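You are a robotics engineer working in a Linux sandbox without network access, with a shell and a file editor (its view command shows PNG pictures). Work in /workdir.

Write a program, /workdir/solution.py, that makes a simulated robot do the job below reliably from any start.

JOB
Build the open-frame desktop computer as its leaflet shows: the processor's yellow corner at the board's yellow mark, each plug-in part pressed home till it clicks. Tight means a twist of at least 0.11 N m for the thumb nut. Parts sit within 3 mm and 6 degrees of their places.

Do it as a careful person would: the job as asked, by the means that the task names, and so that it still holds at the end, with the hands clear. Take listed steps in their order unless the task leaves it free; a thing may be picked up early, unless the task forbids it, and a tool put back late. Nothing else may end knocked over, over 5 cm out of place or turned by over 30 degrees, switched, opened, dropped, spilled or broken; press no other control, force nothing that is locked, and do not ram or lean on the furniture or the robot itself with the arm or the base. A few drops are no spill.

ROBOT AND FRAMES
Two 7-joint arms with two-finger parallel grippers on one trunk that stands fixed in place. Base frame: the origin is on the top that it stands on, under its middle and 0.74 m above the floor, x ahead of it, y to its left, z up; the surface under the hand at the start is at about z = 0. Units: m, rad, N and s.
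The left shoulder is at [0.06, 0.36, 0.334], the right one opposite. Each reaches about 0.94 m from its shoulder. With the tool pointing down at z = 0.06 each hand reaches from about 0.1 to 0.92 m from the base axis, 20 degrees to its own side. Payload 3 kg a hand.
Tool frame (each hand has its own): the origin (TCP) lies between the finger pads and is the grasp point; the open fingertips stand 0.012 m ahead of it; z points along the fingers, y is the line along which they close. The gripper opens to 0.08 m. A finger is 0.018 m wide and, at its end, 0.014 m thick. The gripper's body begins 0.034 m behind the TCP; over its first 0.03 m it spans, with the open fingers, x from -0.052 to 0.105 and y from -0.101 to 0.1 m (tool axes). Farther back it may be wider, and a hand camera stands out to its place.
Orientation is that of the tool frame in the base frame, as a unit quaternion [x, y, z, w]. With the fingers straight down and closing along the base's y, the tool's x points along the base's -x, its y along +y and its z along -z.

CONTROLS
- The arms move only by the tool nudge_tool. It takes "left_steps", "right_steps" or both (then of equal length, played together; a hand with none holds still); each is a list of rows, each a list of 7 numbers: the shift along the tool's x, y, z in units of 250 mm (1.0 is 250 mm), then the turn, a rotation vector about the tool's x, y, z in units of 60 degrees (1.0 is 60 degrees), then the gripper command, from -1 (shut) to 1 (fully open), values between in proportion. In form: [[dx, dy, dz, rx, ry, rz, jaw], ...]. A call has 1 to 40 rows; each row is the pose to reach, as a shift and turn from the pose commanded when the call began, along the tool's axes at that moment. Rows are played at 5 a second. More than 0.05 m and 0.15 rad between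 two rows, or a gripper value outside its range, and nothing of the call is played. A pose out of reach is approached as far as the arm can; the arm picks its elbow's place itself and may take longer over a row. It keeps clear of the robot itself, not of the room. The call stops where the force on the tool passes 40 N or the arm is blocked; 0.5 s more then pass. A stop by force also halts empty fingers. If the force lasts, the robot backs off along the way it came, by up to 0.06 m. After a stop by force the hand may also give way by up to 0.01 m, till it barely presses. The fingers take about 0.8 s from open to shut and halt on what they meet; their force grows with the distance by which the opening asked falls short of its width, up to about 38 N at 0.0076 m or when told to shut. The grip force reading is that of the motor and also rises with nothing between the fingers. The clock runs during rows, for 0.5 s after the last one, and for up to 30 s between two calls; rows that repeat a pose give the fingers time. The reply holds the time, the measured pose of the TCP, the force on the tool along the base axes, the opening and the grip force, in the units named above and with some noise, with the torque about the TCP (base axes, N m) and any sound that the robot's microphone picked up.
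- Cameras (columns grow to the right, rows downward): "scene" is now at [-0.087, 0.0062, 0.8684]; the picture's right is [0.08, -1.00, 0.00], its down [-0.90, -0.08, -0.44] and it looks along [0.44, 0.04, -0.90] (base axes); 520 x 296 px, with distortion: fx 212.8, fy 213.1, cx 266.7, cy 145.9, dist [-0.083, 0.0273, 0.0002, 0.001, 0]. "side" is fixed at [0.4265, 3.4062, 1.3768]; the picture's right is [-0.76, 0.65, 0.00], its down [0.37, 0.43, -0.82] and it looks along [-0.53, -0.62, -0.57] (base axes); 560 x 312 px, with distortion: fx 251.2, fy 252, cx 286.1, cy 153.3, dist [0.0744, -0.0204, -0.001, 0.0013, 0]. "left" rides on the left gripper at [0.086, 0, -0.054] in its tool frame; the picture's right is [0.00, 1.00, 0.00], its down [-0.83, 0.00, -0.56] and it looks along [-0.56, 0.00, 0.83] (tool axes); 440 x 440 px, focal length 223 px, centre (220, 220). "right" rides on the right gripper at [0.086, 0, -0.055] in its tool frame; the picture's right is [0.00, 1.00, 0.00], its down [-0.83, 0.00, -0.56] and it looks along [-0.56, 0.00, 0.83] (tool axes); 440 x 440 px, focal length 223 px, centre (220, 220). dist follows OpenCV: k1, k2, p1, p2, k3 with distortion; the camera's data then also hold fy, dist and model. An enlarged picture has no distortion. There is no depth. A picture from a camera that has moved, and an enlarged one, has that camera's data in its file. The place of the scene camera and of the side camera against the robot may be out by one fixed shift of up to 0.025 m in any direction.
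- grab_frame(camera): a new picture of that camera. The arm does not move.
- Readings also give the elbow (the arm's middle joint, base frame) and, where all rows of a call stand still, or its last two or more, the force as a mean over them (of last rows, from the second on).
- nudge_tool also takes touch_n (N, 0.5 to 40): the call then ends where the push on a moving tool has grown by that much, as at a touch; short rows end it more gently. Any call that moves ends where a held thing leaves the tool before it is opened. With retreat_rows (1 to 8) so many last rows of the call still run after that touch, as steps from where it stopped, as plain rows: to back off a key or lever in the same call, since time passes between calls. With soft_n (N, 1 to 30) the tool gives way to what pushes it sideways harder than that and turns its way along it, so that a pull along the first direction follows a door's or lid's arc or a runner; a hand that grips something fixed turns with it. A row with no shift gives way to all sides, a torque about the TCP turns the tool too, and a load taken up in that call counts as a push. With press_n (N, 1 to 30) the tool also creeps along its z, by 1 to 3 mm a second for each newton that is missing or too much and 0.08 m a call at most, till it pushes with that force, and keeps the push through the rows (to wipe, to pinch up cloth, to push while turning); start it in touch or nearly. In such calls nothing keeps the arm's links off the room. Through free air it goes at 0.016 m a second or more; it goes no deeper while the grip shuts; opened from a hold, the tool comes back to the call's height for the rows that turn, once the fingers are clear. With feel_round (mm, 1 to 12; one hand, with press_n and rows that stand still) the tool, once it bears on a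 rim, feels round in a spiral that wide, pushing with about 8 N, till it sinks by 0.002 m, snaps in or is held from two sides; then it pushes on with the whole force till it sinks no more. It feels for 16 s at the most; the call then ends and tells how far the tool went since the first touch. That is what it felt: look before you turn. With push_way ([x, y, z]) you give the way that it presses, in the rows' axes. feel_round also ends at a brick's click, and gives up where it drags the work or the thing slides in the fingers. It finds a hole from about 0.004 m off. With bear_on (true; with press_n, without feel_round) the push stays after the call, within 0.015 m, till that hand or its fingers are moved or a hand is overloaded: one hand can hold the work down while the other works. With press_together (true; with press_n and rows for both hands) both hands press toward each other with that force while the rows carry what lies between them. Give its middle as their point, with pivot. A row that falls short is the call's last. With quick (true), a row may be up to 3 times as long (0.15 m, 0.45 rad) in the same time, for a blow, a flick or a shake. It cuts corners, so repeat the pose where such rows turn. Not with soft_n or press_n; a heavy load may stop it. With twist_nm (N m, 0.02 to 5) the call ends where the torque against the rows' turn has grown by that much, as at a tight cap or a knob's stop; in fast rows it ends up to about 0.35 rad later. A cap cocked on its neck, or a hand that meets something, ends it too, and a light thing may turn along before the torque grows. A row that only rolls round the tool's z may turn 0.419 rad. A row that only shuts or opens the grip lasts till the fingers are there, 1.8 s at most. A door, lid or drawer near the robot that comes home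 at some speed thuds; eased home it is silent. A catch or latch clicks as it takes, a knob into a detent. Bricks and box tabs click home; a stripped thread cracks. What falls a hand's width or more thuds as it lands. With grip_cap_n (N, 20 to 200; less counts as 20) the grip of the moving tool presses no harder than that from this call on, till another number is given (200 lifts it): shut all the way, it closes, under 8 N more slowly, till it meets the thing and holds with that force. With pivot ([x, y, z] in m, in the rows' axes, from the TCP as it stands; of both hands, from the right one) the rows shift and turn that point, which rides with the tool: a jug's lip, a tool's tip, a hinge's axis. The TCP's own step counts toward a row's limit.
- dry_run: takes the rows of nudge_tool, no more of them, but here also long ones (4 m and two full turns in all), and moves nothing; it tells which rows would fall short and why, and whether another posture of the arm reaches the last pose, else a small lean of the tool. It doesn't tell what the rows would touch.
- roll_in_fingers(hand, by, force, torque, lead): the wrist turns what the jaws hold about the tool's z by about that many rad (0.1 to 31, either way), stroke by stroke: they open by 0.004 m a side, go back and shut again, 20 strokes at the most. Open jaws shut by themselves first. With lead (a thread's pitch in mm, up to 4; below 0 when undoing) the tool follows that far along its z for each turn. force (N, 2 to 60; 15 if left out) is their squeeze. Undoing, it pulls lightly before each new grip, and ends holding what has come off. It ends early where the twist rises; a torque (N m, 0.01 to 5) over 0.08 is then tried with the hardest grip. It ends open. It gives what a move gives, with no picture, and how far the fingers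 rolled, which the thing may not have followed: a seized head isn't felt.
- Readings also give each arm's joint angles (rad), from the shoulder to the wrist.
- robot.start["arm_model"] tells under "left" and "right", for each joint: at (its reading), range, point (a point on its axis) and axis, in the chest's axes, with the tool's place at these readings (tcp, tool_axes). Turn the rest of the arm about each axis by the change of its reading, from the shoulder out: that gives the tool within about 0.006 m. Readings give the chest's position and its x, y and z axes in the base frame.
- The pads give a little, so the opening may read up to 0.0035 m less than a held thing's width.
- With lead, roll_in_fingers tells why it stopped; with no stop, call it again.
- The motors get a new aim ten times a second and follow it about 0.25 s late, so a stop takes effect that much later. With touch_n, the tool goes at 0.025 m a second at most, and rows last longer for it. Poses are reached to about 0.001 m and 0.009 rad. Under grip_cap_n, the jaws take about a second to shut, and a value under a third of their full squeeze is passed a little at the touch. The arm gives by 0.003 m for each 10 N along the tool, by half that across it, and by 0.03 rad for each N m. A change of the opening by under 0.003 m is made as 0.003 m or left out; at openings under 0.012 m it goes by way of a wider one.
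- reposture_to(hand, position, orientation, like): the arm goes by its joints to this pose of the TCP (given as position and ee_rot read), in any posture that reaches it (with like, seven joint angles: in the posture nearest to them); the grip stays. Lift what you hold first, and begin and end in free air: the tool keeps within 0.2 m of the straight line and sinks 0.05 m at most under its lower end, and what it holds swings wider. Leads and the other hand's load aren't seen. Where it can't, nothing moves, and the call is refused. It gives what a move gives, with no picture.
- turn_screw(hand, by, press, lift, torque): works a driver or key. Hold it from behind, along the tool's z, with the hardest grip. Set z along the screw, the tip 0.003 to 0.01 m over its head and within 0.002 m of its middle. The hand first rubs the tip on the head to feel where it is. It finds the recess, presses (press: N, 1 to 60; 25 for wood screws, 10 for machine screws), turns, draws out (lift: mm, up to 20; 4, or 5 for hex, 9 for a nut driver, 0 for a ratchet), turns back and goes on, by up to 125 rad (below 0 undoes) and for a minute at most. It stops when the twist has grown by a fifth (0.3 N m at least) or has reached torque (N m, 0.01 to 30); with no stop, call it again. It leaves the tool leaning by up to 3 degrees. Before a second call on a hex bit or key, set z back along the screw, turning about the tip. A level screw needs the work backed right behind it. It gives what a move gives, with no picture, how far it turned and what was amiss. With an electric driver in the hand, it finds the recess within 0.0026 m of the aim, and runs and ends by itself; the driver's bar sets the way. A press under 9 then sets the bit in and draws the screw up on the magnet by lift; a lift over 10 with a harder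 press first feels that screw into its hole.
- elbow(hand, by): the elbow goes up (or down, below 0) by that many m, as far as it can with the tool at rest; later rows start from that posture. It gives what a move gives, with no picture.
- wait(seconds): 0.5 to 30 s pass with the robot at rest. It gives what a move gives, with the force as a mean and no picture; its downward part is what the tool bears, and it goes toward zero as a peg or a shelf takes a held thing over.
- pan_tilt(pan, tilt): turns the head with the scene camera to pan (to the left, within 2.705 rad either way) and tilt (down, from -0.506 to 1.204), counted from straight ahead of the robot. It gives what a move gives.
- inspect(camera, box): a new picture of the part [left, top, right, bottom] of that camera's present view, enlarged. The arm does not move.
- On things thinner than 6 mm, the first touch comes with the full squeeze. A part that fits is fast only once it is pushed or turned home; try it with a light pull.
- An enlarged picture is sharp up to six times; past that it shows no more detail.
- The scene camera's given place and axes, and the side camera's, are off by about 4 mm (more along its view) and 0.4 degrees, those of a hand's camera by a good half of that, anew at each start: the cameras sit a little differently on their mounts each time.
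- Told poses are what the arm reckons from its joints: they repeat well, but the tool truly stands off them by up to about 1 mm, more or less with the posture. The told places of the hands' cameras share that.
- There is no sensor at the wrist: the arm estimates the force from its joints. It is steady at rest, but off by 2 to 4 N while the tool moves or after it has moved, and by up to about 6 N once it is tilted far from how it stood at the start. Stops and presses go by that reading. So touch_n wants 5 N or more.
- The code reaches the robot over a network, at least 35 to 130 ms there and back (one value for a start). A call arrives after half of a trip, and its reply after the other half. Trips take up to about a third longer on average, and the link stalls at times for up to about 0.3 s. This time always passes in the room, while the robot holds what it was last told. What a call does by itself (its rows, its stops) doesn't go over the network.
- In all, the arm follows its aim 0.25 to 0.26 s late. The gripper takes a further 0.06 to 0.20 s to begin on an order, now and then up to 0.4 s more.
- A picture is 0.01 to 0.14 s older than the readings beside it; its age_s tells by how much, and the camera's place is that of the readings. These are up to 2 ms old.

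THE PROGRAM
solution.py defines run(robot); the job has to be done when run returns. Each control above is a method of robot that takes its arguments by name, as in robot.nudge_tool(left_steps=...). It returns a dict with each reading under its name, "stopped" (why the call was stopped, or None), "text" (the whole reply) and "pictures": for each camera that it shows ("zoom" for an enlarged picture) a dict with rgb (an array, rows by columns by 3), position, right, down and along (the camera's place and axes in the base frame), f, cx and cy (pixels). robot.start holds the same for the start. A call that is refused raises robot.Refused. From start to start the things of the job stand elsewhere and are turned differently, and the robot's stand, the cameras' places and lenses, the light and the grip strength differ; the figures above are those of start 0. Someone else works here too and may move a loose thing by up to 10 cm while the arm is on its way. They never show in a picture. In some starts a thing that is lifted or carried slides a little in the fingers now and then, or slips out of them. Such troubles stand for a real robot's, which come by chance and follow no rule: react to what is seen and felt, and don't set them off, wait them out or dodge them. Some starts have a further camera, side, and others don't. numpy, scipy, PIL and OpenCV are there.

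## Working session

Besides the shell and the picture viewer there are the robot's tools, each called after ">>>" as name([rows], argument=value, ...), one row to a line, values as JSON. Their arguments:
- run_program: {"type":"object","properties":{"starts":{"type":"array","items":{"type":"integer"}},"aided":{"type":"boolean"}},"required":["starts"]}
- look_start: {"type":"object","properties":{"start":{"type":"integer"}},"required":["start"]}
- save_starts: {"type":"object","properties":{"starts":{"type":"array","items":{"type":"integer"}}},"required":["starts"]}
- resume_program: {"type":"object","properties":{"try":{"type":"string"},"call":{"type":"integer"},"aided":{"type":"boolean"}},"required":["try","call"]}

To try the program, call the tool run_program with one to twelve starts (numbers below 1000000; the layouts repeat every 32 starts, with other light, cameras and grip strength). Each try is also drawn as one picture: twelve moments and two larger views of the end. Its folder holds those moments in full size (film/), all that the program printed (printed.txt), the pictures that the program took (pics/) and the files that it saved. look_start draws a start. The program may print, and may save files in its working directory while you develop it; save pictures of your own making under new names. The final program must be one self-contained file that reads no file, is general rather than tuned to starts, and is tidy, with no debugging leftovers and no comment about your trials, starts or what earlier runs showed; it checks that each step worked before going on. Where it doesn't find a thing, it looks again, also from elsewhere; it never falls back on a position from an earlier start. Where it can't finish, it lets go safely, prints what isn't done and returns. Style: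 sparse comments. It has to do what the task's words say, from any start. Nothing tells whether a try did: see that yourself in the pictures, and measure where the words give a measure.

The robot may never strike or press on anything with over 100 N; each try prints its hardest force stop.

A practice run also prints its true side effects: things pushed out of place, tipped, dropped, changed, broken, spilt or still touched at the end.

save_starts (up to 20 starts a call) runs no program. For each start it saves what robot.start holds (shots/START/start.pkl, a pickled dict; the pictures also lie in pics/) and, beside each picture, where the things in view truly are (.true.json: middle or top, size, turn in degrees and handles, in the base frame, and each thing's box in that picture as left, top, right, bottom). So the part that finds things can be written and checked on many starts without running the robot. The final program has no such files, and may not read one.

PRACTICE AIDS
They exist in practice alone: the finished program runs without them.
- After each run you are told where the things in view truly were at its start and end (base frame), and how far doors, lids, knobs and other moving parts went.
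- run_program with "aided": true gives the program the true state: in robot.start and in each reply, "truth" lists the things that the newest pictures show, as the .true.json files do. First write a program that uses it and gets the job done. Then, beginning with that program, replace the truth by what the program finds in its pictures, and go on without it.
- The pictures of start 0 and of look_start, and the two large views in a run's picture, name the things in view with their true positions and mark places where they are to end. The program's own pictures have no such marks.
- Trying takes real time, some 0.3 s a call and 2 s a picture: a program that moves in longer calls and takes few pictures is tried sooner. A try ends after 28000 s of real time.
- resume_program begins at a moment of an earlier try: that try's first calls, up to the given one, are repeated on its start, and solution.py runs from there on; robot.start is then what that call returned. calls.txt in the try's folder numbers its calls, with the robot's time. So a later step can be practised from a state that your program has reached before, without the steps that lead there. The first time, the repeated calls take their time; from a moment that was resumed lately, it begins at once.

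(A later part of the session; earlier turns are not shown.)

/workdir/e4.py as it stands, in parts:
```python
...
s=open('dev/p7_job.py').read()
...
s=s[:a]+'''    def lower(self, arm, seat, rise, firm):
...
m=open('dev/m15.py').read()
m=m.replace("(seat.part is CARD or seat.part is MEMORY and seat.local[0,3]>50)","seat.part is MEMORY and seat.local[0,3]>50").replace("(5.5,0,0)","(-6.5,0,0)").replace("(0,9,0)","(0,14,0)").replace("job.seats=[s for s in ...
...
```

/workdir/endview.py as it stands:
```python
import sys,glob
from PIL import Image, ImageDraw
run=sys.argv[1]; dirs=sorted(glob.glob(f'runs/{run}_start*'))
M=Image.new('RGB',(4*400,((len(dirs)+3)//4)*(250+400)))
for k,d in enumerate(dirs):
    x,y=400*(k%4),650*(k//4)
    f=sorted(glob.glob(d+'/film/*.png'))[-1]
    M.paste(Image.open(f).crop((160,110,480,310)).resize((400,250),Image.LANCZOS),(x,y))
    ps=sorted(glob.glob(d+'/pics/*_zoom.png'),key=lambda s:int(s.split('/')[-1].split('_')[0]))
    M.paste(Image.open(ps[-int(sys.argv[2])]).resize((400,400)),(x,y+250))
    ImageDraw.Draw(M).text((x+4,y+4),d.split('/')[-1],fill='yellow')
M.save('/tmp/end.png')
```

View /tmp/end.png

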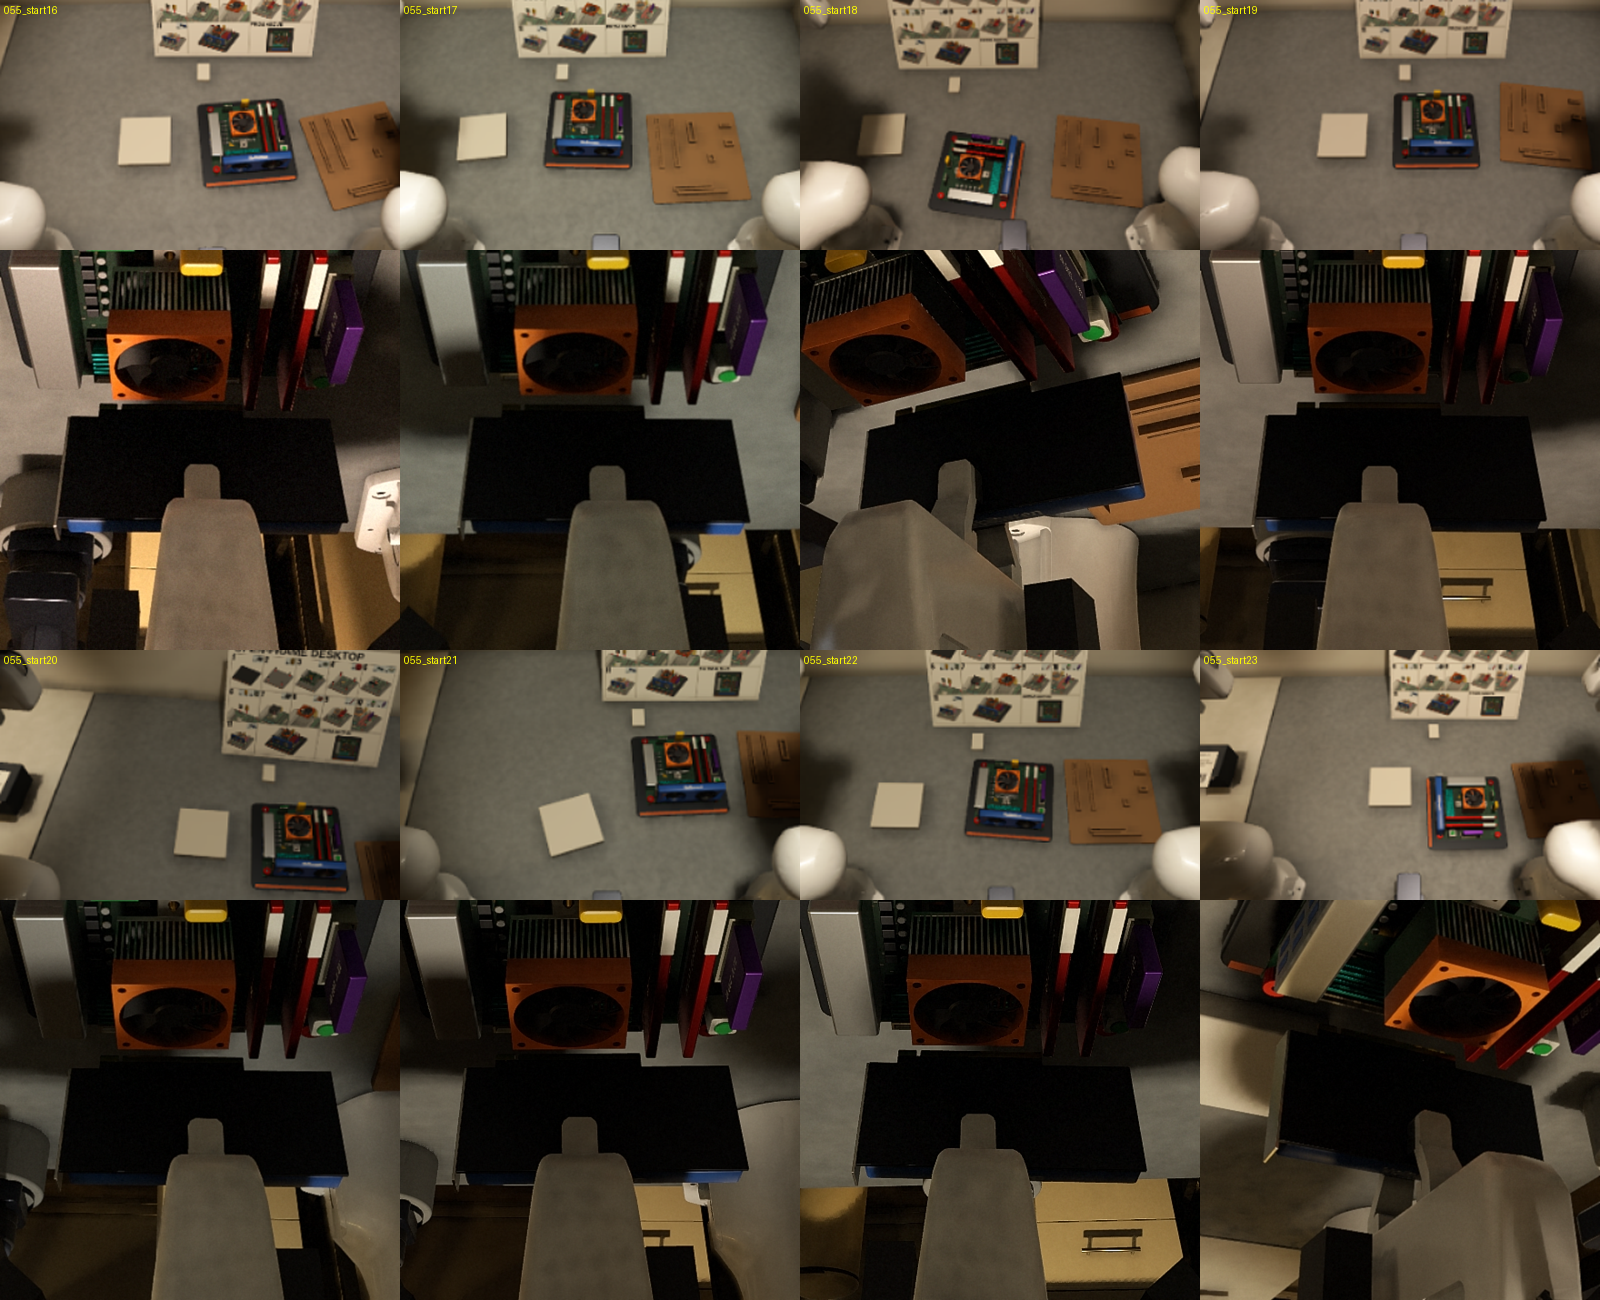

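>>> run_program(starts=[24,25,26,27,28,29,30,31])

```text
start 24: the program ran to its end; ended at 1343 s after 839 calls; force stops 0; side effects: none; picture: runs/056_start24/film.png
truly, at the start (base frame, m): open computer frame middle [0.27, -0.117, 0.019], turned -79.0 degrees; main board middle [0.304, 0.118, 0.036], turned -83.0 degrees; brass spacer middle [0.499, 0.08, 0.007], turned -27.0 degrees; processor middle [0.44, 0.083, 0.002], turned 1.0 degrees; thumb nut middle [0.472, 0.216, 0.005], turned -6.0 degrees; memory module middle [0.346, -0.292, 0.026], turned -90.0 degrees; memory module middle [0.346, -0.33, 0.026], turned -90.0 degrees; graphics card middle [0.303, -0.553, 0.014], turned -53.0 degrees; power module middle [0.371, -0.375, 0.029], turned -90.0 degrees; drive module middle [0.52, -0.457, 0.007], turned -178.0 degrees; heat sink middle [0.483, -0.132, 0.02], turned -96.0 degrees; cooling fan middle [0.478, -0.266, 0.007], turned -93.0 degrees; computer leaflet middle [0.633, -0.11, 0.133], turned -90.0 degrees; processor block middle [0.481, -0.03, 0.007], turned -90.0 degrees; card holder middle [0.311, -0.38, 0.01], turned -90.0 degrees
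truly, at the end (base frame, m): open computer frame middle [0.267, -0.117, 0.019], turned -79.0 degrees; main board middle [0.268, -0.117, 0.042], turned -79.0 degrees; brass spacer middle [0.208, -0.206, 0.019], turned -18.0 degrees; processor middle [0.44, 0.083, 0.002], turned 2.0 degrees; thumb nut middle [0.208, -0.206, 0.038], turned -91.0 degrees; thumb nut middle [0.178, -0.057, 0.034], turned -22.0 degrees; thumb nut middle [0.327, -0.027, 0.034], turned 130.0 degrees; memory module middle [0.346, -0.292, 0.026], turned -90.0 degrees; memory module middle [0.346, -0.33, 0.026], turned -90.0 degrees; graphics card middle [0.303, -0.553, 0.014], turned -53.0 degrees; wireless card middle [0.384, -0.465, 0.025], turned -90.0 degrees; boot stick middle [0.336, -0.465, 0.03], turned -90.0 degrees; power module middle [0.371, -0.375, 0.029], turned -90.0 degrees; power button module middle [0.306, -0.375, 0.016], turned -24.0 degrees; drive module middle [0.52, -0.457, 0.007], turned -178.0 degrees; heat sink middle [0.483, -0.132, 0.02], turned -96.0 degrees
Stopped: row 1 steps farther than a row can; nothing moved.
Not done: placing the thumb nut, placing the thumb nut, placing the drive, placing the processor, placing the boot stick, placing the wireless card, placing the heat sink, placing the fan, placing the memory module, placing the memory module, placing the power button, placing the power module, placing the graphics card.

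start 25: the program ran to its end; ended at 2667 s after 1720 calls; force stops 1, the hardest at 40 N; side effects: none; picture: runs/056_start25/film.png
truly, at the start (base frame, m): open computer frame middle [0.299, 0.064, 0.019], turned -179.0 degrees; main board middle [0.286, 0.301, 0.036], turned -74.0 degrees; brass spacer middle [0.366, 0.499, 0.007], turned 56.0 degrees; brass spacer middle [0.479, 0.342, 0.007], turned -12.0 degrees; brass spacer middle [0.503, 0.181, 0.007], turned -84.0 degrees; processor middle [0.459, 0.194, 0.002], turned -86.0 degrees; thumb nut middle [0.333, 0.553, 0.005], turned -86.0 degrees; thumb nut middle [0.596, 0.4, 0.005], turned -75.0 degrees; thumb nut middle [0.528, 0.395, 0.005], turned -137.0 degrees; memory module middle [0.33, -0.115, 0.026], turned -87.0 degrees; memory module middle [0.333, -0.153, 0.026], turned -87.0 degrees; graphics card middle [0.117, -0.207, 0.01], turned 94.0 degrees; boot stick middle [0.33, -0.288, 0.03], turned -87.0 degrees; power module middle [0.36, -0.196, 0.029], turned -87.0 degrees; power button module middle [0.282, -0.284, 0.016], turned 55.0 degrees; drive module middle [0.515, -0.228, 0.007], turned -148.0 degrees
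truly, at the end (base frame, m): open computer frame middle [0.299, 0.065, 0.019], turned -179.0 degrees; main board middle [0.298, 0.065, 0.042], turned -180.0 degrees; brass spacer middle [0.224, -0.011, 0.019], turned 58.0 degrees; brass spacer middle [0.223, 0.14, 0.019], turned -33.0 degrees; brass spacer middle [0.374, 0.141, 0.019], turned -34.0 degrees; processor middle [0.309, 0.053, 0.034], turned -179.0 degrees; thumb nut middle [0.224, -0.012, 0.034], turned -153.0 degrees; thumb nut middle [0.376, -0.011, 0.034], turned -89.0 degrees; thumb nut middle [0.374, 0.141, 0.034], turned -123.0 degrees; thumb nut middle [0.222, 0.14, 0.034], turned 29.0 degrees; memory module middle [0.262, 0.061, 0.048], turned -180.0 degrees; memory module middle [0.241, 0.061, 0.048], turned -179.0 degrees; graphics card middle [0.293, 0.144, 0.067], turned -180.0 degrees; wireless card middle [0.335, -0.006, 0.047], turned -180.0 degrees; boot stick middle [0.295, -0.008, 0.053], turned 1.0 degrees; power module middle [0.221, 0.061, 0.053], turned 0.0 degrees
The computer is built.

start 26: the program ran to its end; ended at 2499 s after 1564 calls; force stops 1, the hardest at 40 N; side effects: none; picture: runs/056_start26/film.png
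truly, at the start (base frame, m): open computer frame middle [0.276, -0.04, 0.019], turned -90.0 degrees; main board middle [0.253, 0.184, 0.036], turned -88.0 degrees; brass spacer middle [0.481, 0.279, 0.007], turned 160.0 degrees; brass spacer middle [0.448, 0.17, 0.007], turned 30.0 degrees; processor middle [0.385, 0.199, 0.002], turned 11.0 degrees; thumb nut middle [0.501, 0.201, 0.005], turned 132.0 degrees; thumb nut middle [0.453, 0.389, 0.005], turned 98.0 degrees; memory module middle [0.358, -0.193, 0.026], turned -90.0 degrees; memory module middle [0.358, -0.231, 0.026], turned -90.0 degrees; graphics card middle [0.278, -0.327, 0.022], turned 97.0 degrees; wireless card middle [0.395, -0.366, 0.025], turned -90.0 degrees; boot stick middle [0.347, -0.366, 0.03], turned -90.0 degrees; power module middle [0.383, -0.276, 0.029], turned -90.0 degrees; power button module middle [0.06, -0.086, 0.008], turned 94.0 degrees; drive module middle [0.483, -0.221, 0.007], turned -102.0 degrees; heat sink middle [0.487, -0.022, 0.02], turned -95.0 degrees
truly, at the end (base frame, m): open computer frame middle [0.274, -0.039, 0.019], turned -91.0 degrees; main board middle [0.274, -0.04, 0.042], turned -91.0 degrees; brass spacer middle [0.197, -0.114, 0.019], turned 152.0 degrees; brass spacer middle [0.2, 0.037, 0.019], turned 26.0 degrees; processor middle [0.286, -0.03, 0.034], turned -91.0 degrees; thumb nut middle [0.197, -0.114, 0.034], turned 155.0 degrees; thumb nut middle [0.351, 0.036, 0.034], turned -95.0 degrees; thumb nut middle [0.349, -0.116, 0.034], turned -21.0 degrees; memory module middle [0.277, -0.076, 0.048], turned -91.0 degrees; memory module middle [0.277, -0.097, 0.048], turned -91.0 degrees; graphics card middle [0.195, -0.044, 0.067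], turned -91.0 degrees; wireless card middle [0.346, -0.005, 0.047], turned -91.0 degrees; boot stick middle [0.347, -0.045, 0.053], turned -91.0 degrees; power module middle [0.276, -0.117, 0.051], turned -91.0 degrees; power button module middle [0.226, -0.115, 0.043], turned -90.0 degrees; drive module middle [0.227, -0.025, 0.038], turned 89.0 degrees
The computer is built.

start 27: the program ran to its end; ended at 2709 s after 1746 calls; force stops 0; side effects: none; picture: runs/056_start27/film.png
truly, at the start (base frame, m): open computer frame middle [0.317, -0.18, 0.019], turned -1.0 degrees; main board middle [0.361, 0.081, 0.036], turned -87.0 degrees; processor middle [0.485, -0.08, 0.01], turned 22.0 degrees; memory module middle [0.434, -0.344, 0.026], turned -93.0 degrees; memory module middle [0.432, -0.382, 0.026], turned -93.0 degrees; graphics card middle [0.191, -0.457, 0.01], turned 109.0 degrees; wireless card middle [0.464, -0.518, 0.025], turned -93.0 degrees; boot stick middle [0.416, -0.516, 0.03], turned -93.0 degrees; power module middle [0.455, -0.428, 0.029], turned -93.0 degrees; power button module middle [0.365, -0.606, 0.008], turned -139.0 degrees; drive module middle [0.368, -0.652, 0.007], turned -173.0 degrees; heat sink middle [0.515, -0.245, 0.02], turned -85.0 degrees; cooling fan middle [0.519, 0.085, 0.007], turned -60.0 degrees; computer leaflet middle [0.683, -0.16, 0.133], turned -90.0 degrees; card holder middle [0.395, -0.43, 0.01], turned -93.0 degrees; processor block middle [0.494, -0.125, 0.007], turned -110.0 degrees
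truly, at the end (base frame, m): open computer frame middle [0.314, -0.182, 0.019], turned -1.0 degrees; main board middle [0.315, -0.182, 0.042], turned -1.0 degrees; thumb nut middle [0.24, -0.104, 0.034], turned -128.0 degrees; thumb nut middle [0.392, -0.107, 0.034], turned -130.0 degrees; thumb nut middle [0.237, -0.256, 0.034], turned -51.0 degrees; memory module middle [0.351, -0.179, 0.048], turned -1.0 degrees; memory module middle [0.372, -0.18, 0.048], turned -1.0 degrees; graphics card middle [0.318, -0.261, 0.067], turned -1.0 degrees; wireless card middle [0.28, -0.11, 0.047], turned -1.0 degrees; boot stick middle [0.32, -0.11, 0.053], turned -1.0 degrees; power module middle [0.392, -0.18, 0.052], turned 179.0 degrees; power button module middle [0.39, -0.23, 0.043], turned -1.0 degrees; drive module middle [0.3, -0.229, 0.038], turned -1.0 degrees; heat sink middle [0.305, -0.17, 0.056], turned 179.0 degrees; cooling fan middle [0.305, -0.17, 0.077], turned -1.0 degrees
The spacer slipped out of the fingers; looking for it.
The heat sink slipped out of the fingers; looking for it.
The memory module slipped out of the fingers; looking for it.
The computer is built.

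start 28: the program ran to its end; ended at 2658 s after 1631 calls; force stops 0; side effects: none; picture: runs/056_start28/film.png
truly, at the start (base frame, m): open computer frame middle [0.312, 0.104, 0.019], turned -85.0 degrees; main board middle [0.258, 0.332, 0.036], turned -98.0 degrees; brass spacer middle [0.663, 0.333, 0.007], turned -94.0 degrees; processor middle [0.408, 0.299, 0.002], turned -8.0 degrees; thumb nut middle [0.507, 0.542, 0.005], turned 129.0 degrees; thumb nut middle [0.48, 0.26, 0.005], turned -18.0 degrees; memory module middle [0.396, -0.092, 0.026], turned -90.0 degrees; memory module middle [0.396, -0.13, 0.026], turned -90.0 degrees; graphics card middle [0.353, -0.38, 0.01], turned 156.0 degrees; power module middle [0.421, -0.175, 0.029], turned -90.0 degrees; power button module middle [0.217, -0.041, 0.008], turned -88.0 degrees; drive module middle [0.556, -0.184, 0.007], turned -171.0 degrees; heat sink middle [0.506, 0.084, 0.02], turned -95.0 degrees; cooling fan middle [0.537, -0.081, 0.007], turned -90.0 degrees; processor block middle [0.531, 0.17, 0.007], turned -90.0 degrees; computer leaflet middle [0.688, 0.09, 0.133], turned -91.0 degrees
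truly, at the end (base frame, m): open computer frame middle [0.31, 0.106, 0.019], turned -85.0 degrees; main board middle [0.309, 0.106, 0.042], turned -85.0 degrees; brass spacer middle [0.24, 0.024, 0.019], turned -105.0 degrees; processor middle [0.32, 0.117, 0.034], turned -85.0 degrees; thumb nut middle [0.392, 0.036, 0.034], turned -11.0 degrees; thumb nut middle [0.24, 0.024, 0.034], turned 66.0 degrees; thumb nut middle [0.228, 0.175, 0.034], turned -112.0 degrees; memory module middle [0.316, 0.07, 0.048], turned -85.0 degrees; memory module middle [0.318, 0.049, 0.048], turned -85.0 degrees; graphics card middle [0.231, 0.094, 0.067], turned -85.0 degrees; wireless card middle [0.378, 0.148, 0.047], turned -86.0 degrees; boot stick middle [0.382, 0.108, 0.053], turned -85.0 degrees; power module middle [0.319, 0.029, 0.052], turned -85.0 degrees; power button module middle [0.269, 0.026, 0.044], turned 95.0 degrees; drive module middle [0.261, 0.116, 0.038], turned -85.0 degrees; heat sink middle [0.32, 0.117, 0.056], turned -85.0 degrees
The computer is built.

start 29: the program ran to its end; ended at 2700 s after 1694 calls; force stops 0; side effects: none; picture: runs/056_start29/film.png
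truly, at the start (base frame, m): open computer frame middle [0.356, -0.16, 0.019], turned -90.0 degrees; main board middle [0.304, 0.05, 0.036], turned -90.0 degrees; brass spacer middle [0.525, 0.023, 0.007], turned -74.0 degrees; processor middle [0.528, 0.094, 0.002], turned 104.0 degrees; memory module middle [0.323, -0.337, 0.026], turned -95.0 degrees; memory module middle [0.32, -0.375, 0.026], turned -95.0 degrees; graphics card middle [0.56, -0.528, 0.01], turned -65.0 degrees; wireless card middle [0.346, -0.513, 0.025], turned -95.0 degrees; boot stick middle [0.298, -0.509, 0.03], turned -95.0 degrees; power module middle [0.341, -0.422, 0.029], turned -95.0 degrees; power button module middle [0.186, -0.096, 0.008], turned -80.0 degrees; drive module middle [0.527, -0.339, 0.007], turned -87.0 degrees; heat sink middle [0.532, -0.233, 0.02], turned -85.0 degrees; cooling fan middle [0.463, 0.005, 0.007], turned 115.0 degrees; processor block middle [0.531, -0.08, 0.007], turned -90.0 degrees; computer leaflet middle [0.683, -0.16, 0.133], turned -90.0 degrees
truly, at the end (base frame, m): open computer frame middle [0.354, -0.157, 0.019], turned -90.0 degrees; main board middle [0.354, -0.158, 0.042], turned -90.0 degrees; brass spacer middle [0.43, -0.081, 0.019], turned -71.0 degrees; processor middle [0.366, -0.148, 0.034], turned -90.0 degrees; thumb nut middle [0.278, -0.233, 0.034], turned -81.0 degrees; thumb nut middle [0.43, -0.233, 0.034], turned 145.0 degrees; thumb nut middle [0.429, -0.081, 0.034], turned -127.0 degrees; memory module middle [0.358, -0.194, 0.048], turned -90.0 degrees; memory module middle [0.358, -0.215, 0.048], turned -90.0 degrees; graphics card middle [0.276, -0.163, 0.067], turned -90.0 degrees; wireless card middle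 [0.426, -0.122, 0.047], turned -90.0 degrees; boot stick middle [0.427, -0.162, 0.053], turned -90.0 degrees; power module middle [0.358, -0.235, 0.052], turned -90.0 degrees; power button module middle [0.308, -0.234, 0.043], turned 90.0 degrees; drive module middle [0.307, -0.144, 0.038], turned -90.0 degrees; heat sink middle [0.366, -0.148, 0.056], turned -90.0 degrees
The computer is built.

start 30: the program ran to its end; ended at 2657 s after 1604 calls; force stops 0; side effects: none; picture: runs/056_start30/film.png
truly, at the start (base frame, m): open computer frame middle [0.336, -0.07, 0.019], turned -89.0 degrees; main board middle [0.324, 0.166, 0.036], turned -82.0 degrees; brass spacer middle [0.589, 0.271, 0.007], turned -3.0 degrees; brass spacer middle [0.557, 0.073, 0.007], turned 54.0 degrees; processor middle [0.508, 0.062, 0.009], turned -30.0 degrees; thumb nut middle [0.518, 0.186, 0.005], turned -45.0 degrees; memory module middle [0.369, -0.249, 0.026], turned -93.0 degrees; memory module middle [0.368, -0.287, 0.026], turned -93.0 degrees; graphics card middle [0.338, -0.554, 0.01], turned 165.0 degrees; power module middle [0.391, -0.333, 0.029], turned -93.0 degrees; power button module middle [0.491, -0.386, 0.008], turned 166.0 degrees; drive module middle [0.643, -0.336, 0.007], turned -141.0 degrees; heat sink middle [0.507, -0.046, 0.02], turned -80.0 degrees; cooling fan middle [0.52, -0.216, 0.007], turned -89.0 degrees; processor block middle [0.531, 0.02, 0.007], turned -90.0 degrees; computer leaflet middle [0.683, -0.06, 0.133], turned -90.0 degrees
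truly, at the end (base frame, m): open computer frame middle [0.334, -0.067, 0.019], turned -90.0 degrees; main board middle [0.334, -0.067, 0.042], turned -90.0 degrees; brass spacer middle [0.412, -0.142, 0.019], turned -11.0 degrees; brass spacer middle [0.409, 0.009, 0.019], turned 26.0 degrees; processor middle [0.346, -0.057, 0.034], turned -89.0 degrees; thumb nut middle [0.41, 0.01, 0.034], turned 105.0 degrees; thumb nut middle [0.411, -0.142, 0.034], turned 133.0 degrees; thumb nut middle [0.259, -0.143, 0.034], turned -18.0 degrees; memory module middle [0.338, -0.103, 0.048], turned -90.0 degrees; memory module middle [0.338, -0.124, 0.048], turned -90.0 degrees; graphics card middle [0.255, -0.073, 0.067], turned -90.0 degrees; wireless card middle [0.405, -0.03, 0.047], turned -90.0 degrees; boot stick middle [0.407, -0.07, 0.053], turned -89.0 degrees; power module middle [0.338, -0.144, 0.052], turned -90.0 degrees; power button module middle [0.288, -0.143, 0.043], turned 90.0 degrees; drive module middle [0.287, -0.053, 0.038], turned -90.0 degrees
The computer is built.

start 31: the program ran to its end; ended at 2596 s after 1558 calls; force stops 1, the hardest at 40 N; side effects: none; picture: runs/056_start31/film.png
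truly, at the start (base frame, m): open computer frame middle [0.356, 0.04, 0.019], turned -90.0 degrees; main board middle [0.271, 0.281, 0.036], turned -105.0 degrees; brass spacer middle [0.467, 0.335, 0.007], turned 63.0 degrees; brass spacer middle [0.576, 0.303, 0.007], turned 29.0 degrees; brass spacer middle [0.491, 0.375, 0.007], turned -162.0 degrees; processor middle [0.509, 0.185, 0.002], turned -36.0 degrees; thumb nut middle [0.446, 0.263, 0.005], turned 9.0 degrees; thumb nut middle [0.405, 0.186, 0.005], turned 121.0 degrees; thumb nut middle [0.527, 0.346, 0.005], turned -178.0 degrees; memory module middle [0.357, -0.186, 0.026], turned -92.0 degrees; memory module middle [0.356, -0.224, 0.026], turned -92.0 degrees; graphics card middle [0.191, -0.123, 0.01], turned 10.0 degrees; boot stick middle [0.342, -0.359, 0.03], turned -92.0 degrees; power module middle [0.379, -0.27, 0.029], turned -92.0 degrees; power button module middle [0.362, -0.305, 0.016], turned -30.0 degrees; drive module middle [0.529, -0.194, 0.007], turned 138.0 degrees
truly, at the end (base frame, m): open computer frame middle [0.355, 0.043, 0.019], turned -91.0 degrees; main board middle [0.354, 0.044, 0.042], turned -91.0 degrees; brass spacer middle [0.433, 0.118, 0.019], turned 63.0 degrees; brass spacer middle [0.278, -0.031, 0.019], turned 28.0 degrees; brass spacer middle [0.429, -0.034, 0.019], turned -161.0 degrees; processor middle [0.366, 0.054, 0.034], turned -91.0 degrees; thumb nut middle [0.432, 0.118, 0.034], turned 121.0 degrees; thumb nut middle [0.28, 0.121, 0.034], turned 2.0 degrees; thumb nut middle [0.278, -0.031, 0.034], turned 154.0 degrees; thumb nut middle [0.429, -0.034, 0.034], turned 53.0 degrees; memory module middle [0.358, 0.008, 0.048], turned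 -91.0 degrees; memory module middle [0.357, -0.013, 0.048], turned -91.0 degrees; graphics card middle [0.276, 0.04, 0.067], turned -91.0 degrees; wireless card middle [0.427, 0.079, 0.047], turned -91.0 degrees; boot stick middle [0.427, 0.039, 0.053], turned -91.0 degrees; power module middle [0.357, -0.033, 0.052], turned -91.0 degrees
The computer is built.
```

```bash
cd /workdir; tail -150 runs/056_start24/calls.txt | awk '{printf "%s %s %s; ", $1,$2,$4} END {print ""}'; grep -n -i "refus" runs/056_start24/calls.txt | head; python3 endview.py 056 1; cp /tmp/end.png /tmp/end56.png; python3 - <<'E'
import glob
from PIL import Image, ImageDraw
ps=sorted(glob.glob('/workdir/runs/056_start24/pics/*_zoom.png'),key=lambda s:int(s.split('/')[-1].split('_')[0]))[-24:]
M=Image.new('RGB',(6*260,4*260))
for k,p in enumerate(ps):
    M.paste(Image.open(p).resize((260,260)),(260*(k%6),260*(k//6))); ImageDraw.Draw(M).text((260*(k%6)+3,260*(k//6)+3),p.split('/')[-1],fill='yellow')
M.save('/tmp/m.png')
E
```

```text
687 1173.4 nudge_tool; 688 1174.2 nudge_tool; 689 1175.2 nudge_tool; 690 1176.0 nudge_tool; 691 1177.3 nudge_tool; 692 1178.0 nudge_tool; 693 1179.1 reposture_to; 694 1181.5 reposture_to; 695 1183.6 reposture_to; 696 1185.4 reposture_to; 697 1187.2 reposture_to; 698 1188.3 wait; 699 1188.4 inspect; 700 1191.3 reposture_to; 701 1192.3 wait; 702 1192.4 inspect; 703 1193.5 reposture_to; 704 1195.8 reposture_to; 705 1196.9 wait; 706 1197.0 inspect; 707 1204.3 nudge_tool; 708 1206.9 reposture_to; 709 1209.2 reposture_to; 710 1211.3 reposture_to; 711 1212.4 wait; 712 1212.5 inspect; 713 1213.5 reposture_to; 714 1214.3 reposture_to; 715 1215.4 wait; 716 1215.5 inspect; 717 1216.8 nudge_tool; 718 1218.8 nudge_tool; 719 1219.6 nudge_tool; 720 1220.8 nudge_tool; 721 1222.5 nudge_tool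; 722 1223.5 reposture_to; 723 1224.5 wait; 724 1224.6 inspect; 725 1225.8 reposture_to; 726 1226.9 wait; 727 1227.0 inspect; 728 1229.5 wait; 729 1229.5 inspect; 730 1230.5 reposture_to; 731 1231.5 reposture_to; 732 1232.5 wait; 733 1232.6 inspect; 734 1235.8 wait; 735 1235.8 inspect; 736 1237.0 wait; 737 1237.1 inspect; 738 1238.1 nudge_tool; 739 1239.1 nudge_tool; 740 1241.0 nudge_tool; 741 1242.0 nudge_tool; 742 1243.0 nudge_tool; 743 1244.2 nudge_tool; 744 1245.2 wait; 745 1245.3 inspect; 746 1246.2 nudge_tool; 747 1247.2 nudge_tool; 748 1248.0 nudge_tool; 749 1248.9 nudge_tool; 750 1249.7 nudge_tool; 751 1250.5 nudge_tool; 752 1251.5 nudge_tool; 753 1252.2 nudge_tool; 754 1253.2 nudge_tool; 755 1254.0 nudge_tool; 756 1254.8 nudge_tool; 757 1255.8 nudge_tool; 758 1256.5 nudge_tool; 759 1257.5 nudge_tool; 760 1258.3 nudge_tool; 761 1259.1 nudge_tool; 762 1260.3 nudge_tool; 763 1261.0 nudge_tool; 764 1262.0 nudge_tool; 765 1262.8 nudge_tool; 766 1263.8 reposture_to; 767 1265.4 reposture_to; 768 1268.2 reposture_to; 769 1269.3 wait; 770 1269.4 inspect; 771 1271.4 reposture_to; 772 1272.5 wait; 773 1272.6 inspect; 774 1275.0 reposture_to; 775 1276.1 wait; 776 1276.2 inspect; 777 1283.1 nudge_tool; 778 1285.4 reposture_to; 779 1286.5 wait; 780 1286.5 inspect; 781 1287.6 reposture_to; 782 1288.4 reposture_to; 783 1289.5 wait; 784 1289.6 inspect; 785 1290.8 nudge_tool; 786 1292.7 nudge_tool; 787 1293.5 nudge_tool; 788 1294.5 nudge_tool; 789 1296.3 nudge_tool; 790 1297.2 reposture_to; 791 1298.2 wait; 792 1298.3 inspect; 793 1299.5 reposture_to; 794 1300.6 wait; 795 1300.7 inspect; 796 1303.3 wait; 797 1303.3 inspect; 798 1304.3 reposture_to; 799 1305.3 reposture_to; 800 1306.3 wait; 801 1306.4 inspect; 802 1309.6 wait; 803 1309.7 inspect; 804 1310.8 wait; 805 1310.9 inspect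; 806 1312.0 nudge_tool; 807 1312.9 nudge_tool; 808 1315.0 nudge_tool; 809 1316.1 nudge_tool; 810 1317.0 nudge_tool; 811 1318.4 nudge_tool; 812 1319.5 wait; 813 1319.6 inspect; 814 1320.5 nudge_tool; 815 1321.6 nudge_tool; 816 1322.4 nudge_tool; 817 1323.4 nudge_tool; 818 1324.2 nudge_tool; 819 1324.9 nudge_tool; 820 1326.1 nudge_tool; 821 1326.9 nudge_tool; 822 1327.9 nudge_tool; 823 1328.7 nudge_tool; 824 1329.4 nudge_tool; 825 1330.4 nudge_tool; 826 1331.2 nudge_tool; 827 1332.4 nudge_tool; 828 1333.2 nudge_tool; 829 1333.9 nudge_tool; 830 1334.9 nudge_tool; 831 1335.7 nudge_tool; 832 1336.7 nudge_tool; 833 1337.5 nudge_tool; 834 1338.5 reposture_to; 835 1340.6 reposture_to; 836 1342.7 reposture_to; 
```

View /tmp/m.png

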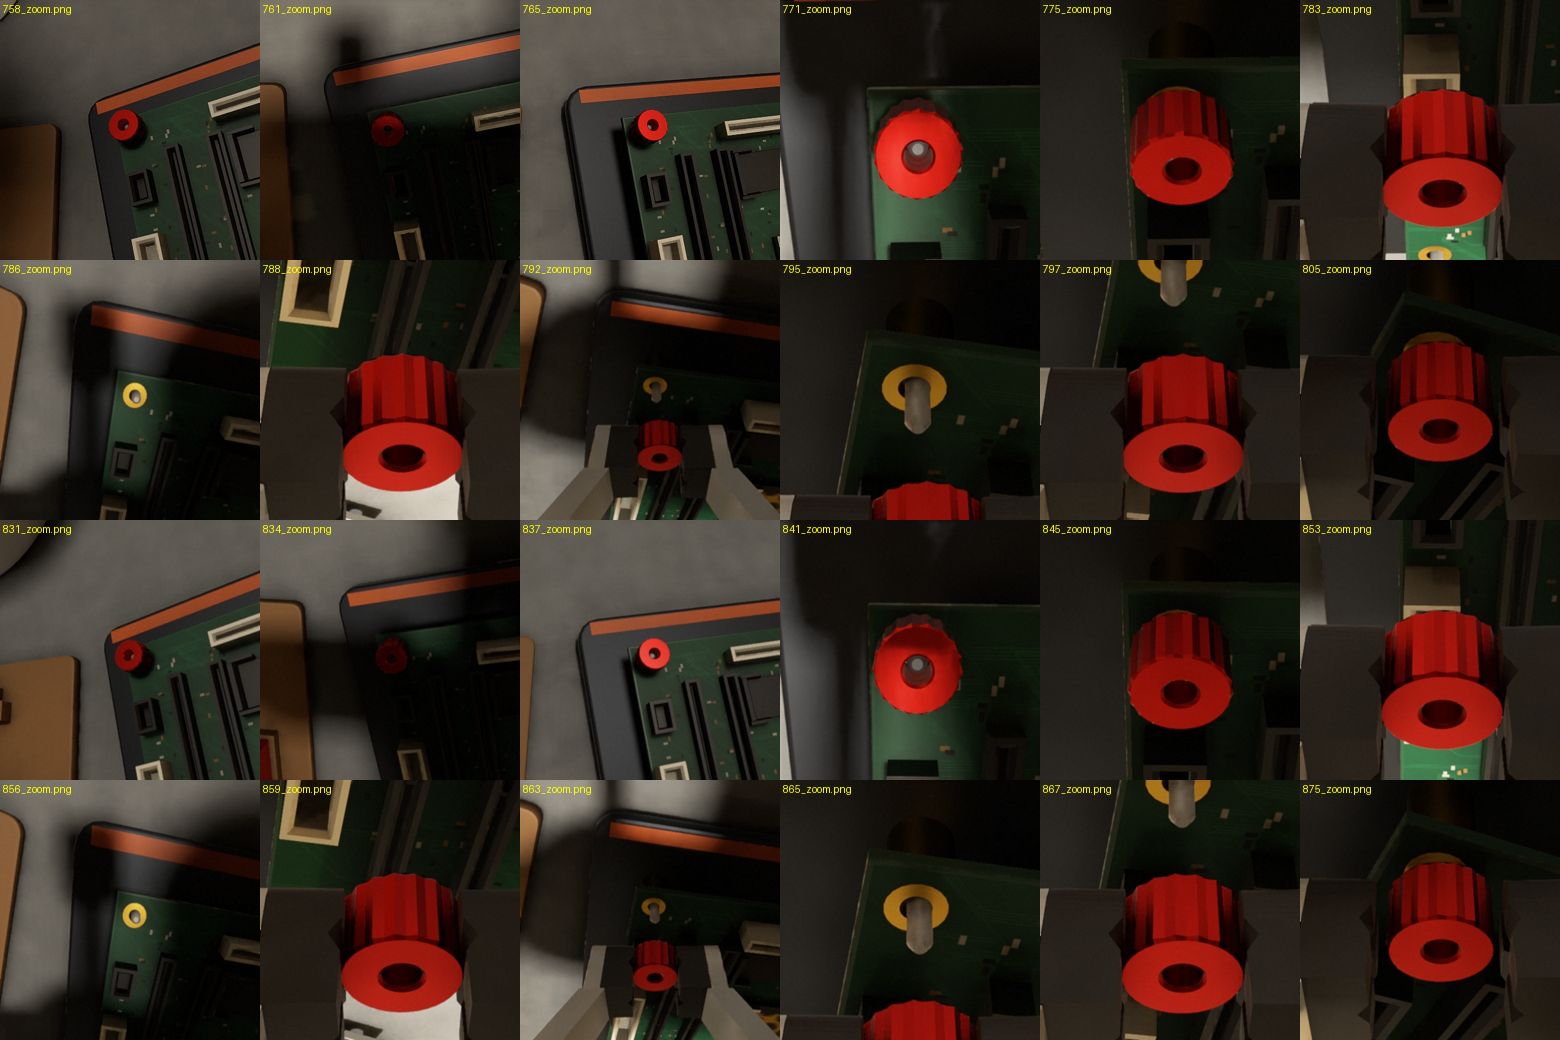

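View /tmp/end56.png

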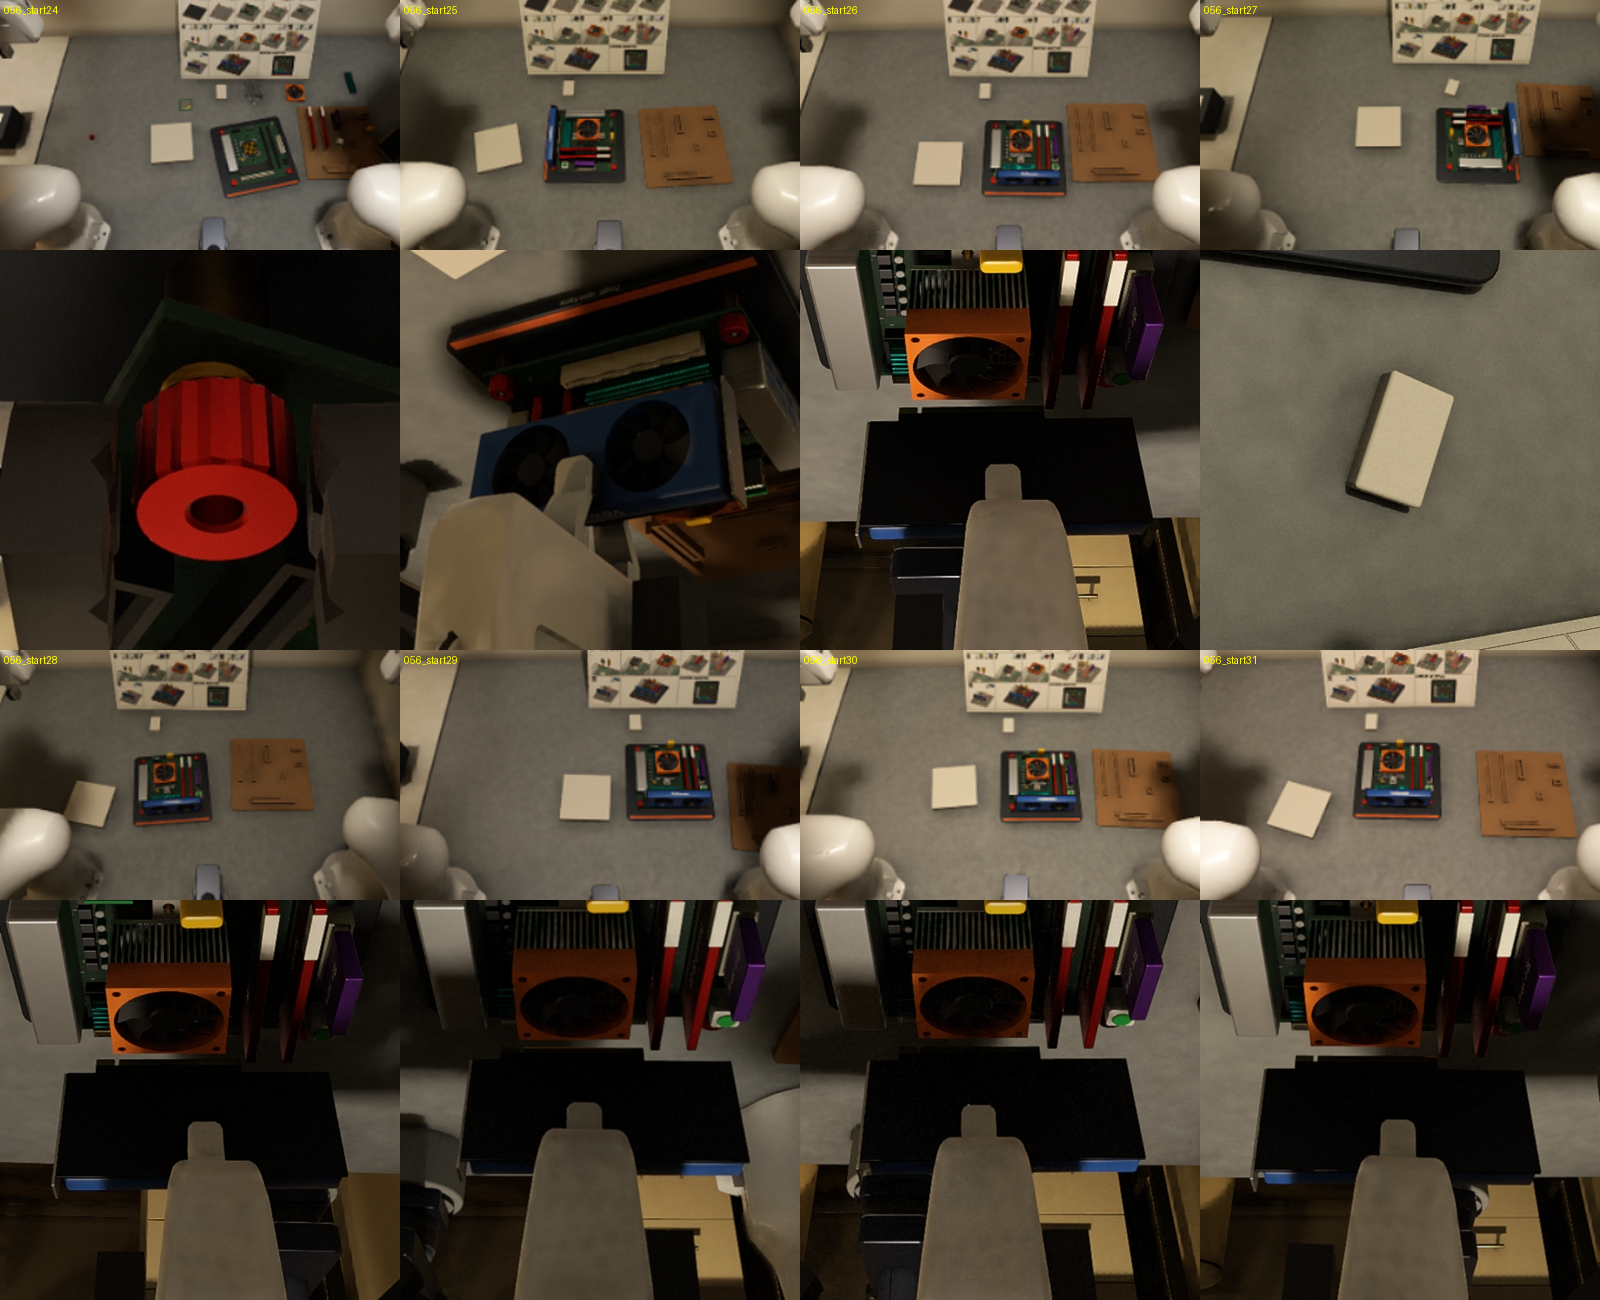

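```bash
cd /workdir; cat > solution.py <<'E'
import numpy as np
def run(robot):
    r=robot.wait(seconds=0.5); print(r['text'])
    for side in 'left','right':
        if r[side+'_position'][2]<0.12: break
    print(side)
    def rows(a,n): return [[0,0,0,0,0,a*(k+1)/n/60,19.5/40-1] for k in range(n)]
    for a in 50,-50:
        print('DRY',a,robot.dry_run(**{side+'_steps':rows(a,10)})['text'])
    for a in 50,-50,-10,10:
        print('MOVE',a,'\n'.join(l for l in robot.nudge_tool(**{side+'_steps':rows(a,10)})['text'].split('\n') if not l.startswith(('chest','head','left_' if side=='right' else 'right_'))))
E
```

```text
(no output)
```

>>> resume_program(try="056_start24", call=814)

```text
start 24: the program ran to its end; ended at 1331 s after 7 calls; force stops 0; side effects: none; picture: runs/057_start24/film.png
truly, at the start (base frame, m): open computer frame middle [0.27, -0.117, 0.019], turned -79.0 degrees; main board middle [0.304, 0.118, 0.036], turned -83.0 degrees; brass spacer middle [0.499, 0.08, 0.007], turned -27.0 degrees; processor middle [0.44, 0.083, 0.002], turned 1.0 degrees; thumb nut middle [0.472, 0.216, 0.005], turned -6.0 degrees; memory module middle [0.346, -0.292, 0.026], turned -90.0 degrees; memory module middle [0.346, -0.33, 0.026], turned -90.0 degrees; graphics card middle [0.303, -0.553, 0.014], turned -53.0 degrees; power module middle [0.371, -0.375, 0.029], turned -90.0 degrees; drive module middle [0.52, -0.457, 0.007], turned -178.0 degrees; heat sink middle [0.483, -0.132, 0.02], turned -96.0 degrees; cooling fan middle [0.478, -0.266, 0.007], turned -93.0 degrees; computer leaflet middle [0.633, -0.11, 0.133], turned -90.0 degrees; processor block middle [0.481, -0.03, 0.007], turned -90.0 degrees; card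 holder middle [0.311, -0.38, 0.01], turned -90.0 degrees
truly, at the end (base frame, m): open computer frame middle [0.268, -0.117, 0.019], turned -78.0 degrees; main board middle [0.269, -0.118, 0.042], turned -78.0 degrees; brass spacer middle [0.209, -0.206, 0.019], turned -18.0 degrees; processor middle [0.44, 0.083, 0.002], turned 2.0 degrees; thumb nut middle [0.327, -0.027, 0.034], turned 130.0 degrees; memory module middle [0.346, -0.292, 0.026], turned -90.0 degrees; memory module middle [0.346, -0.33, 0.026], turned -90.0 degrees; graphics card middle [0.303, -0.553, 0.014], turned -53.0 degrees; wireless card middle [0.384, -0.465, 0.025], turned -90.0 degrees; boot stick middle [0.336, -0.465, 0.03], turned -90.0 degrees; power module middle [0.371, -0.375, 0.029], turned -90.0 degrees; power button module middle [0.306, -0.375, 0.016], turned -24.0 degrees; drive module middle [0.52, -0.457, 0.007], turned -178.0 degrees; heat sink middle [0.483, -0.132, 0.02], turned -96.0 degrees; cooling fan middle [0.478, -0.266, 0.007], turned -93.0 degrees; card holder middle [0.311, -0.38, 0.01], turned -90.0 degrees
t angles: [1.384, 0.585, -0.065, 2.065, 0.079, 0.492, 1.868]
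left_elbow: [0.1111, 0.1221, 0.5519]
right_position: [0.26, -0.3598, 0.4801]
right_ee_rot: [-0.002, 1.0, 0.002, -0.001]
right_contact_force: [0.3, 1.7, 0.1]
right_mean force: [0.26, 1.7, 0.12]
right_moment: [-0.43, 0.11, 0.07]
right_grip_width: 0.0199
right_finger_force: 0.0
right_joint angles: [-0.002, -1.138, 0.0, 2.539, 0.003, 1.742, -0.005]
right_elbow: [-0.192, -0.359, 0.5409]
chest position: [-0.0001, -0.0, 0.3339]
chest axes: [[1.0, 0.0, 0.0], [0.0, 1.0, 0.0], [0.0, 0.0, 1.0]]
head pan, tilt: [-0.002, 1.051]
left
DRY 50 every row is in reach
DRY -50 left hand would fall short: row 1, 2, 3, 4, 5, 6, 7, 8, 9, 10 (row 1: the arm would meet the robot's body; short by 0.0 m and 0.087 rad; another posture of the arm reaches the last pose)
MOVE 50 t: 1324.5
left_position: [0.2049, -0.2059, 0.0465]
left_ee_rot: [0.13, 0.992, 0.003, -0.001]
left_contact_force: [-6.4, 5.6, 2.1]
left_moment: [-0.13, 0.17, 0.19]
left_grip_width: 0.0196
left_finger_force: 0.1
left_joint angles: [1.211, 0.585, 0.103, 2.065, -0.12, 0.503, 1.143]
left_elbow: [0.1381, 0.13, 0.552]
left joints allow a turn about the tool's z of: [4.887, -0.873]
MOVE -50 t: 1327.1
left_position: [0.2077, -0.2062, 0.046]
left_ee_rot: [-0.301, 0.954, -0.001, -0.002]
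left_contact_force: [-2.2, 2.7, -0.7]
left_moment: [-0.13, -0.17, 0.09]
left_grip_width: 0.0192
left_finger_force: 0.1
left_joint angles: [1.381, 0.585, -0.061, 2.066, 0.077, 0.492, 1.871]
left_elbow: [0.1112, 0.1221, 0.5521]
left joints allow a turn about the tool's z of: [5.76, 0.0]
MOVE -10 t: 1328.3
left_position: [0.2079, -0.2062, 0.0461]
left_ee_rot: [-0.299, 0.954, -0.001, -0.002]
left_contact_force: [-2.3, 2.7, -0.8]
left_moment: [-0.13, -0.17, 0.1]
left_grip_width: 0.0192
left_finger_force: 0.0
left_joint angles: [1.379, 0.583, -0.061, 2.066, 0.077, 0.492, 1.869]
left_elbow: [0.111, 0.123, 0.552]
left hand out of reach, approached as far as the arm can: row 3 (row 3: the arm would meet the robot's body; short by 0.0 m and 0.052 rad)
left joints allow a turn about the tool's z of: [5.76, 0.0]
MOVE 10 t: 1330.9
left_position: [0.2086, -0.2061, 0.046]
left_ee_rot: [-0.214, 0.977, 0.0, -0.001]
left_contact_force: [-1.9, 1.9, 0.0]
left_moment: [-0.16, -0.12, 0.05]
left_grip_width: 0.0192
left_finger_force: 0.0
left_joint angles: [1.344, 0.583, -0.028, 2.066, 0.035, 0.492, 1.721]
left_elbow: [0.117, 0.1239, 0.5519]
left joints allow a turn about the tool's z of: [5.585, -0.175]
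```

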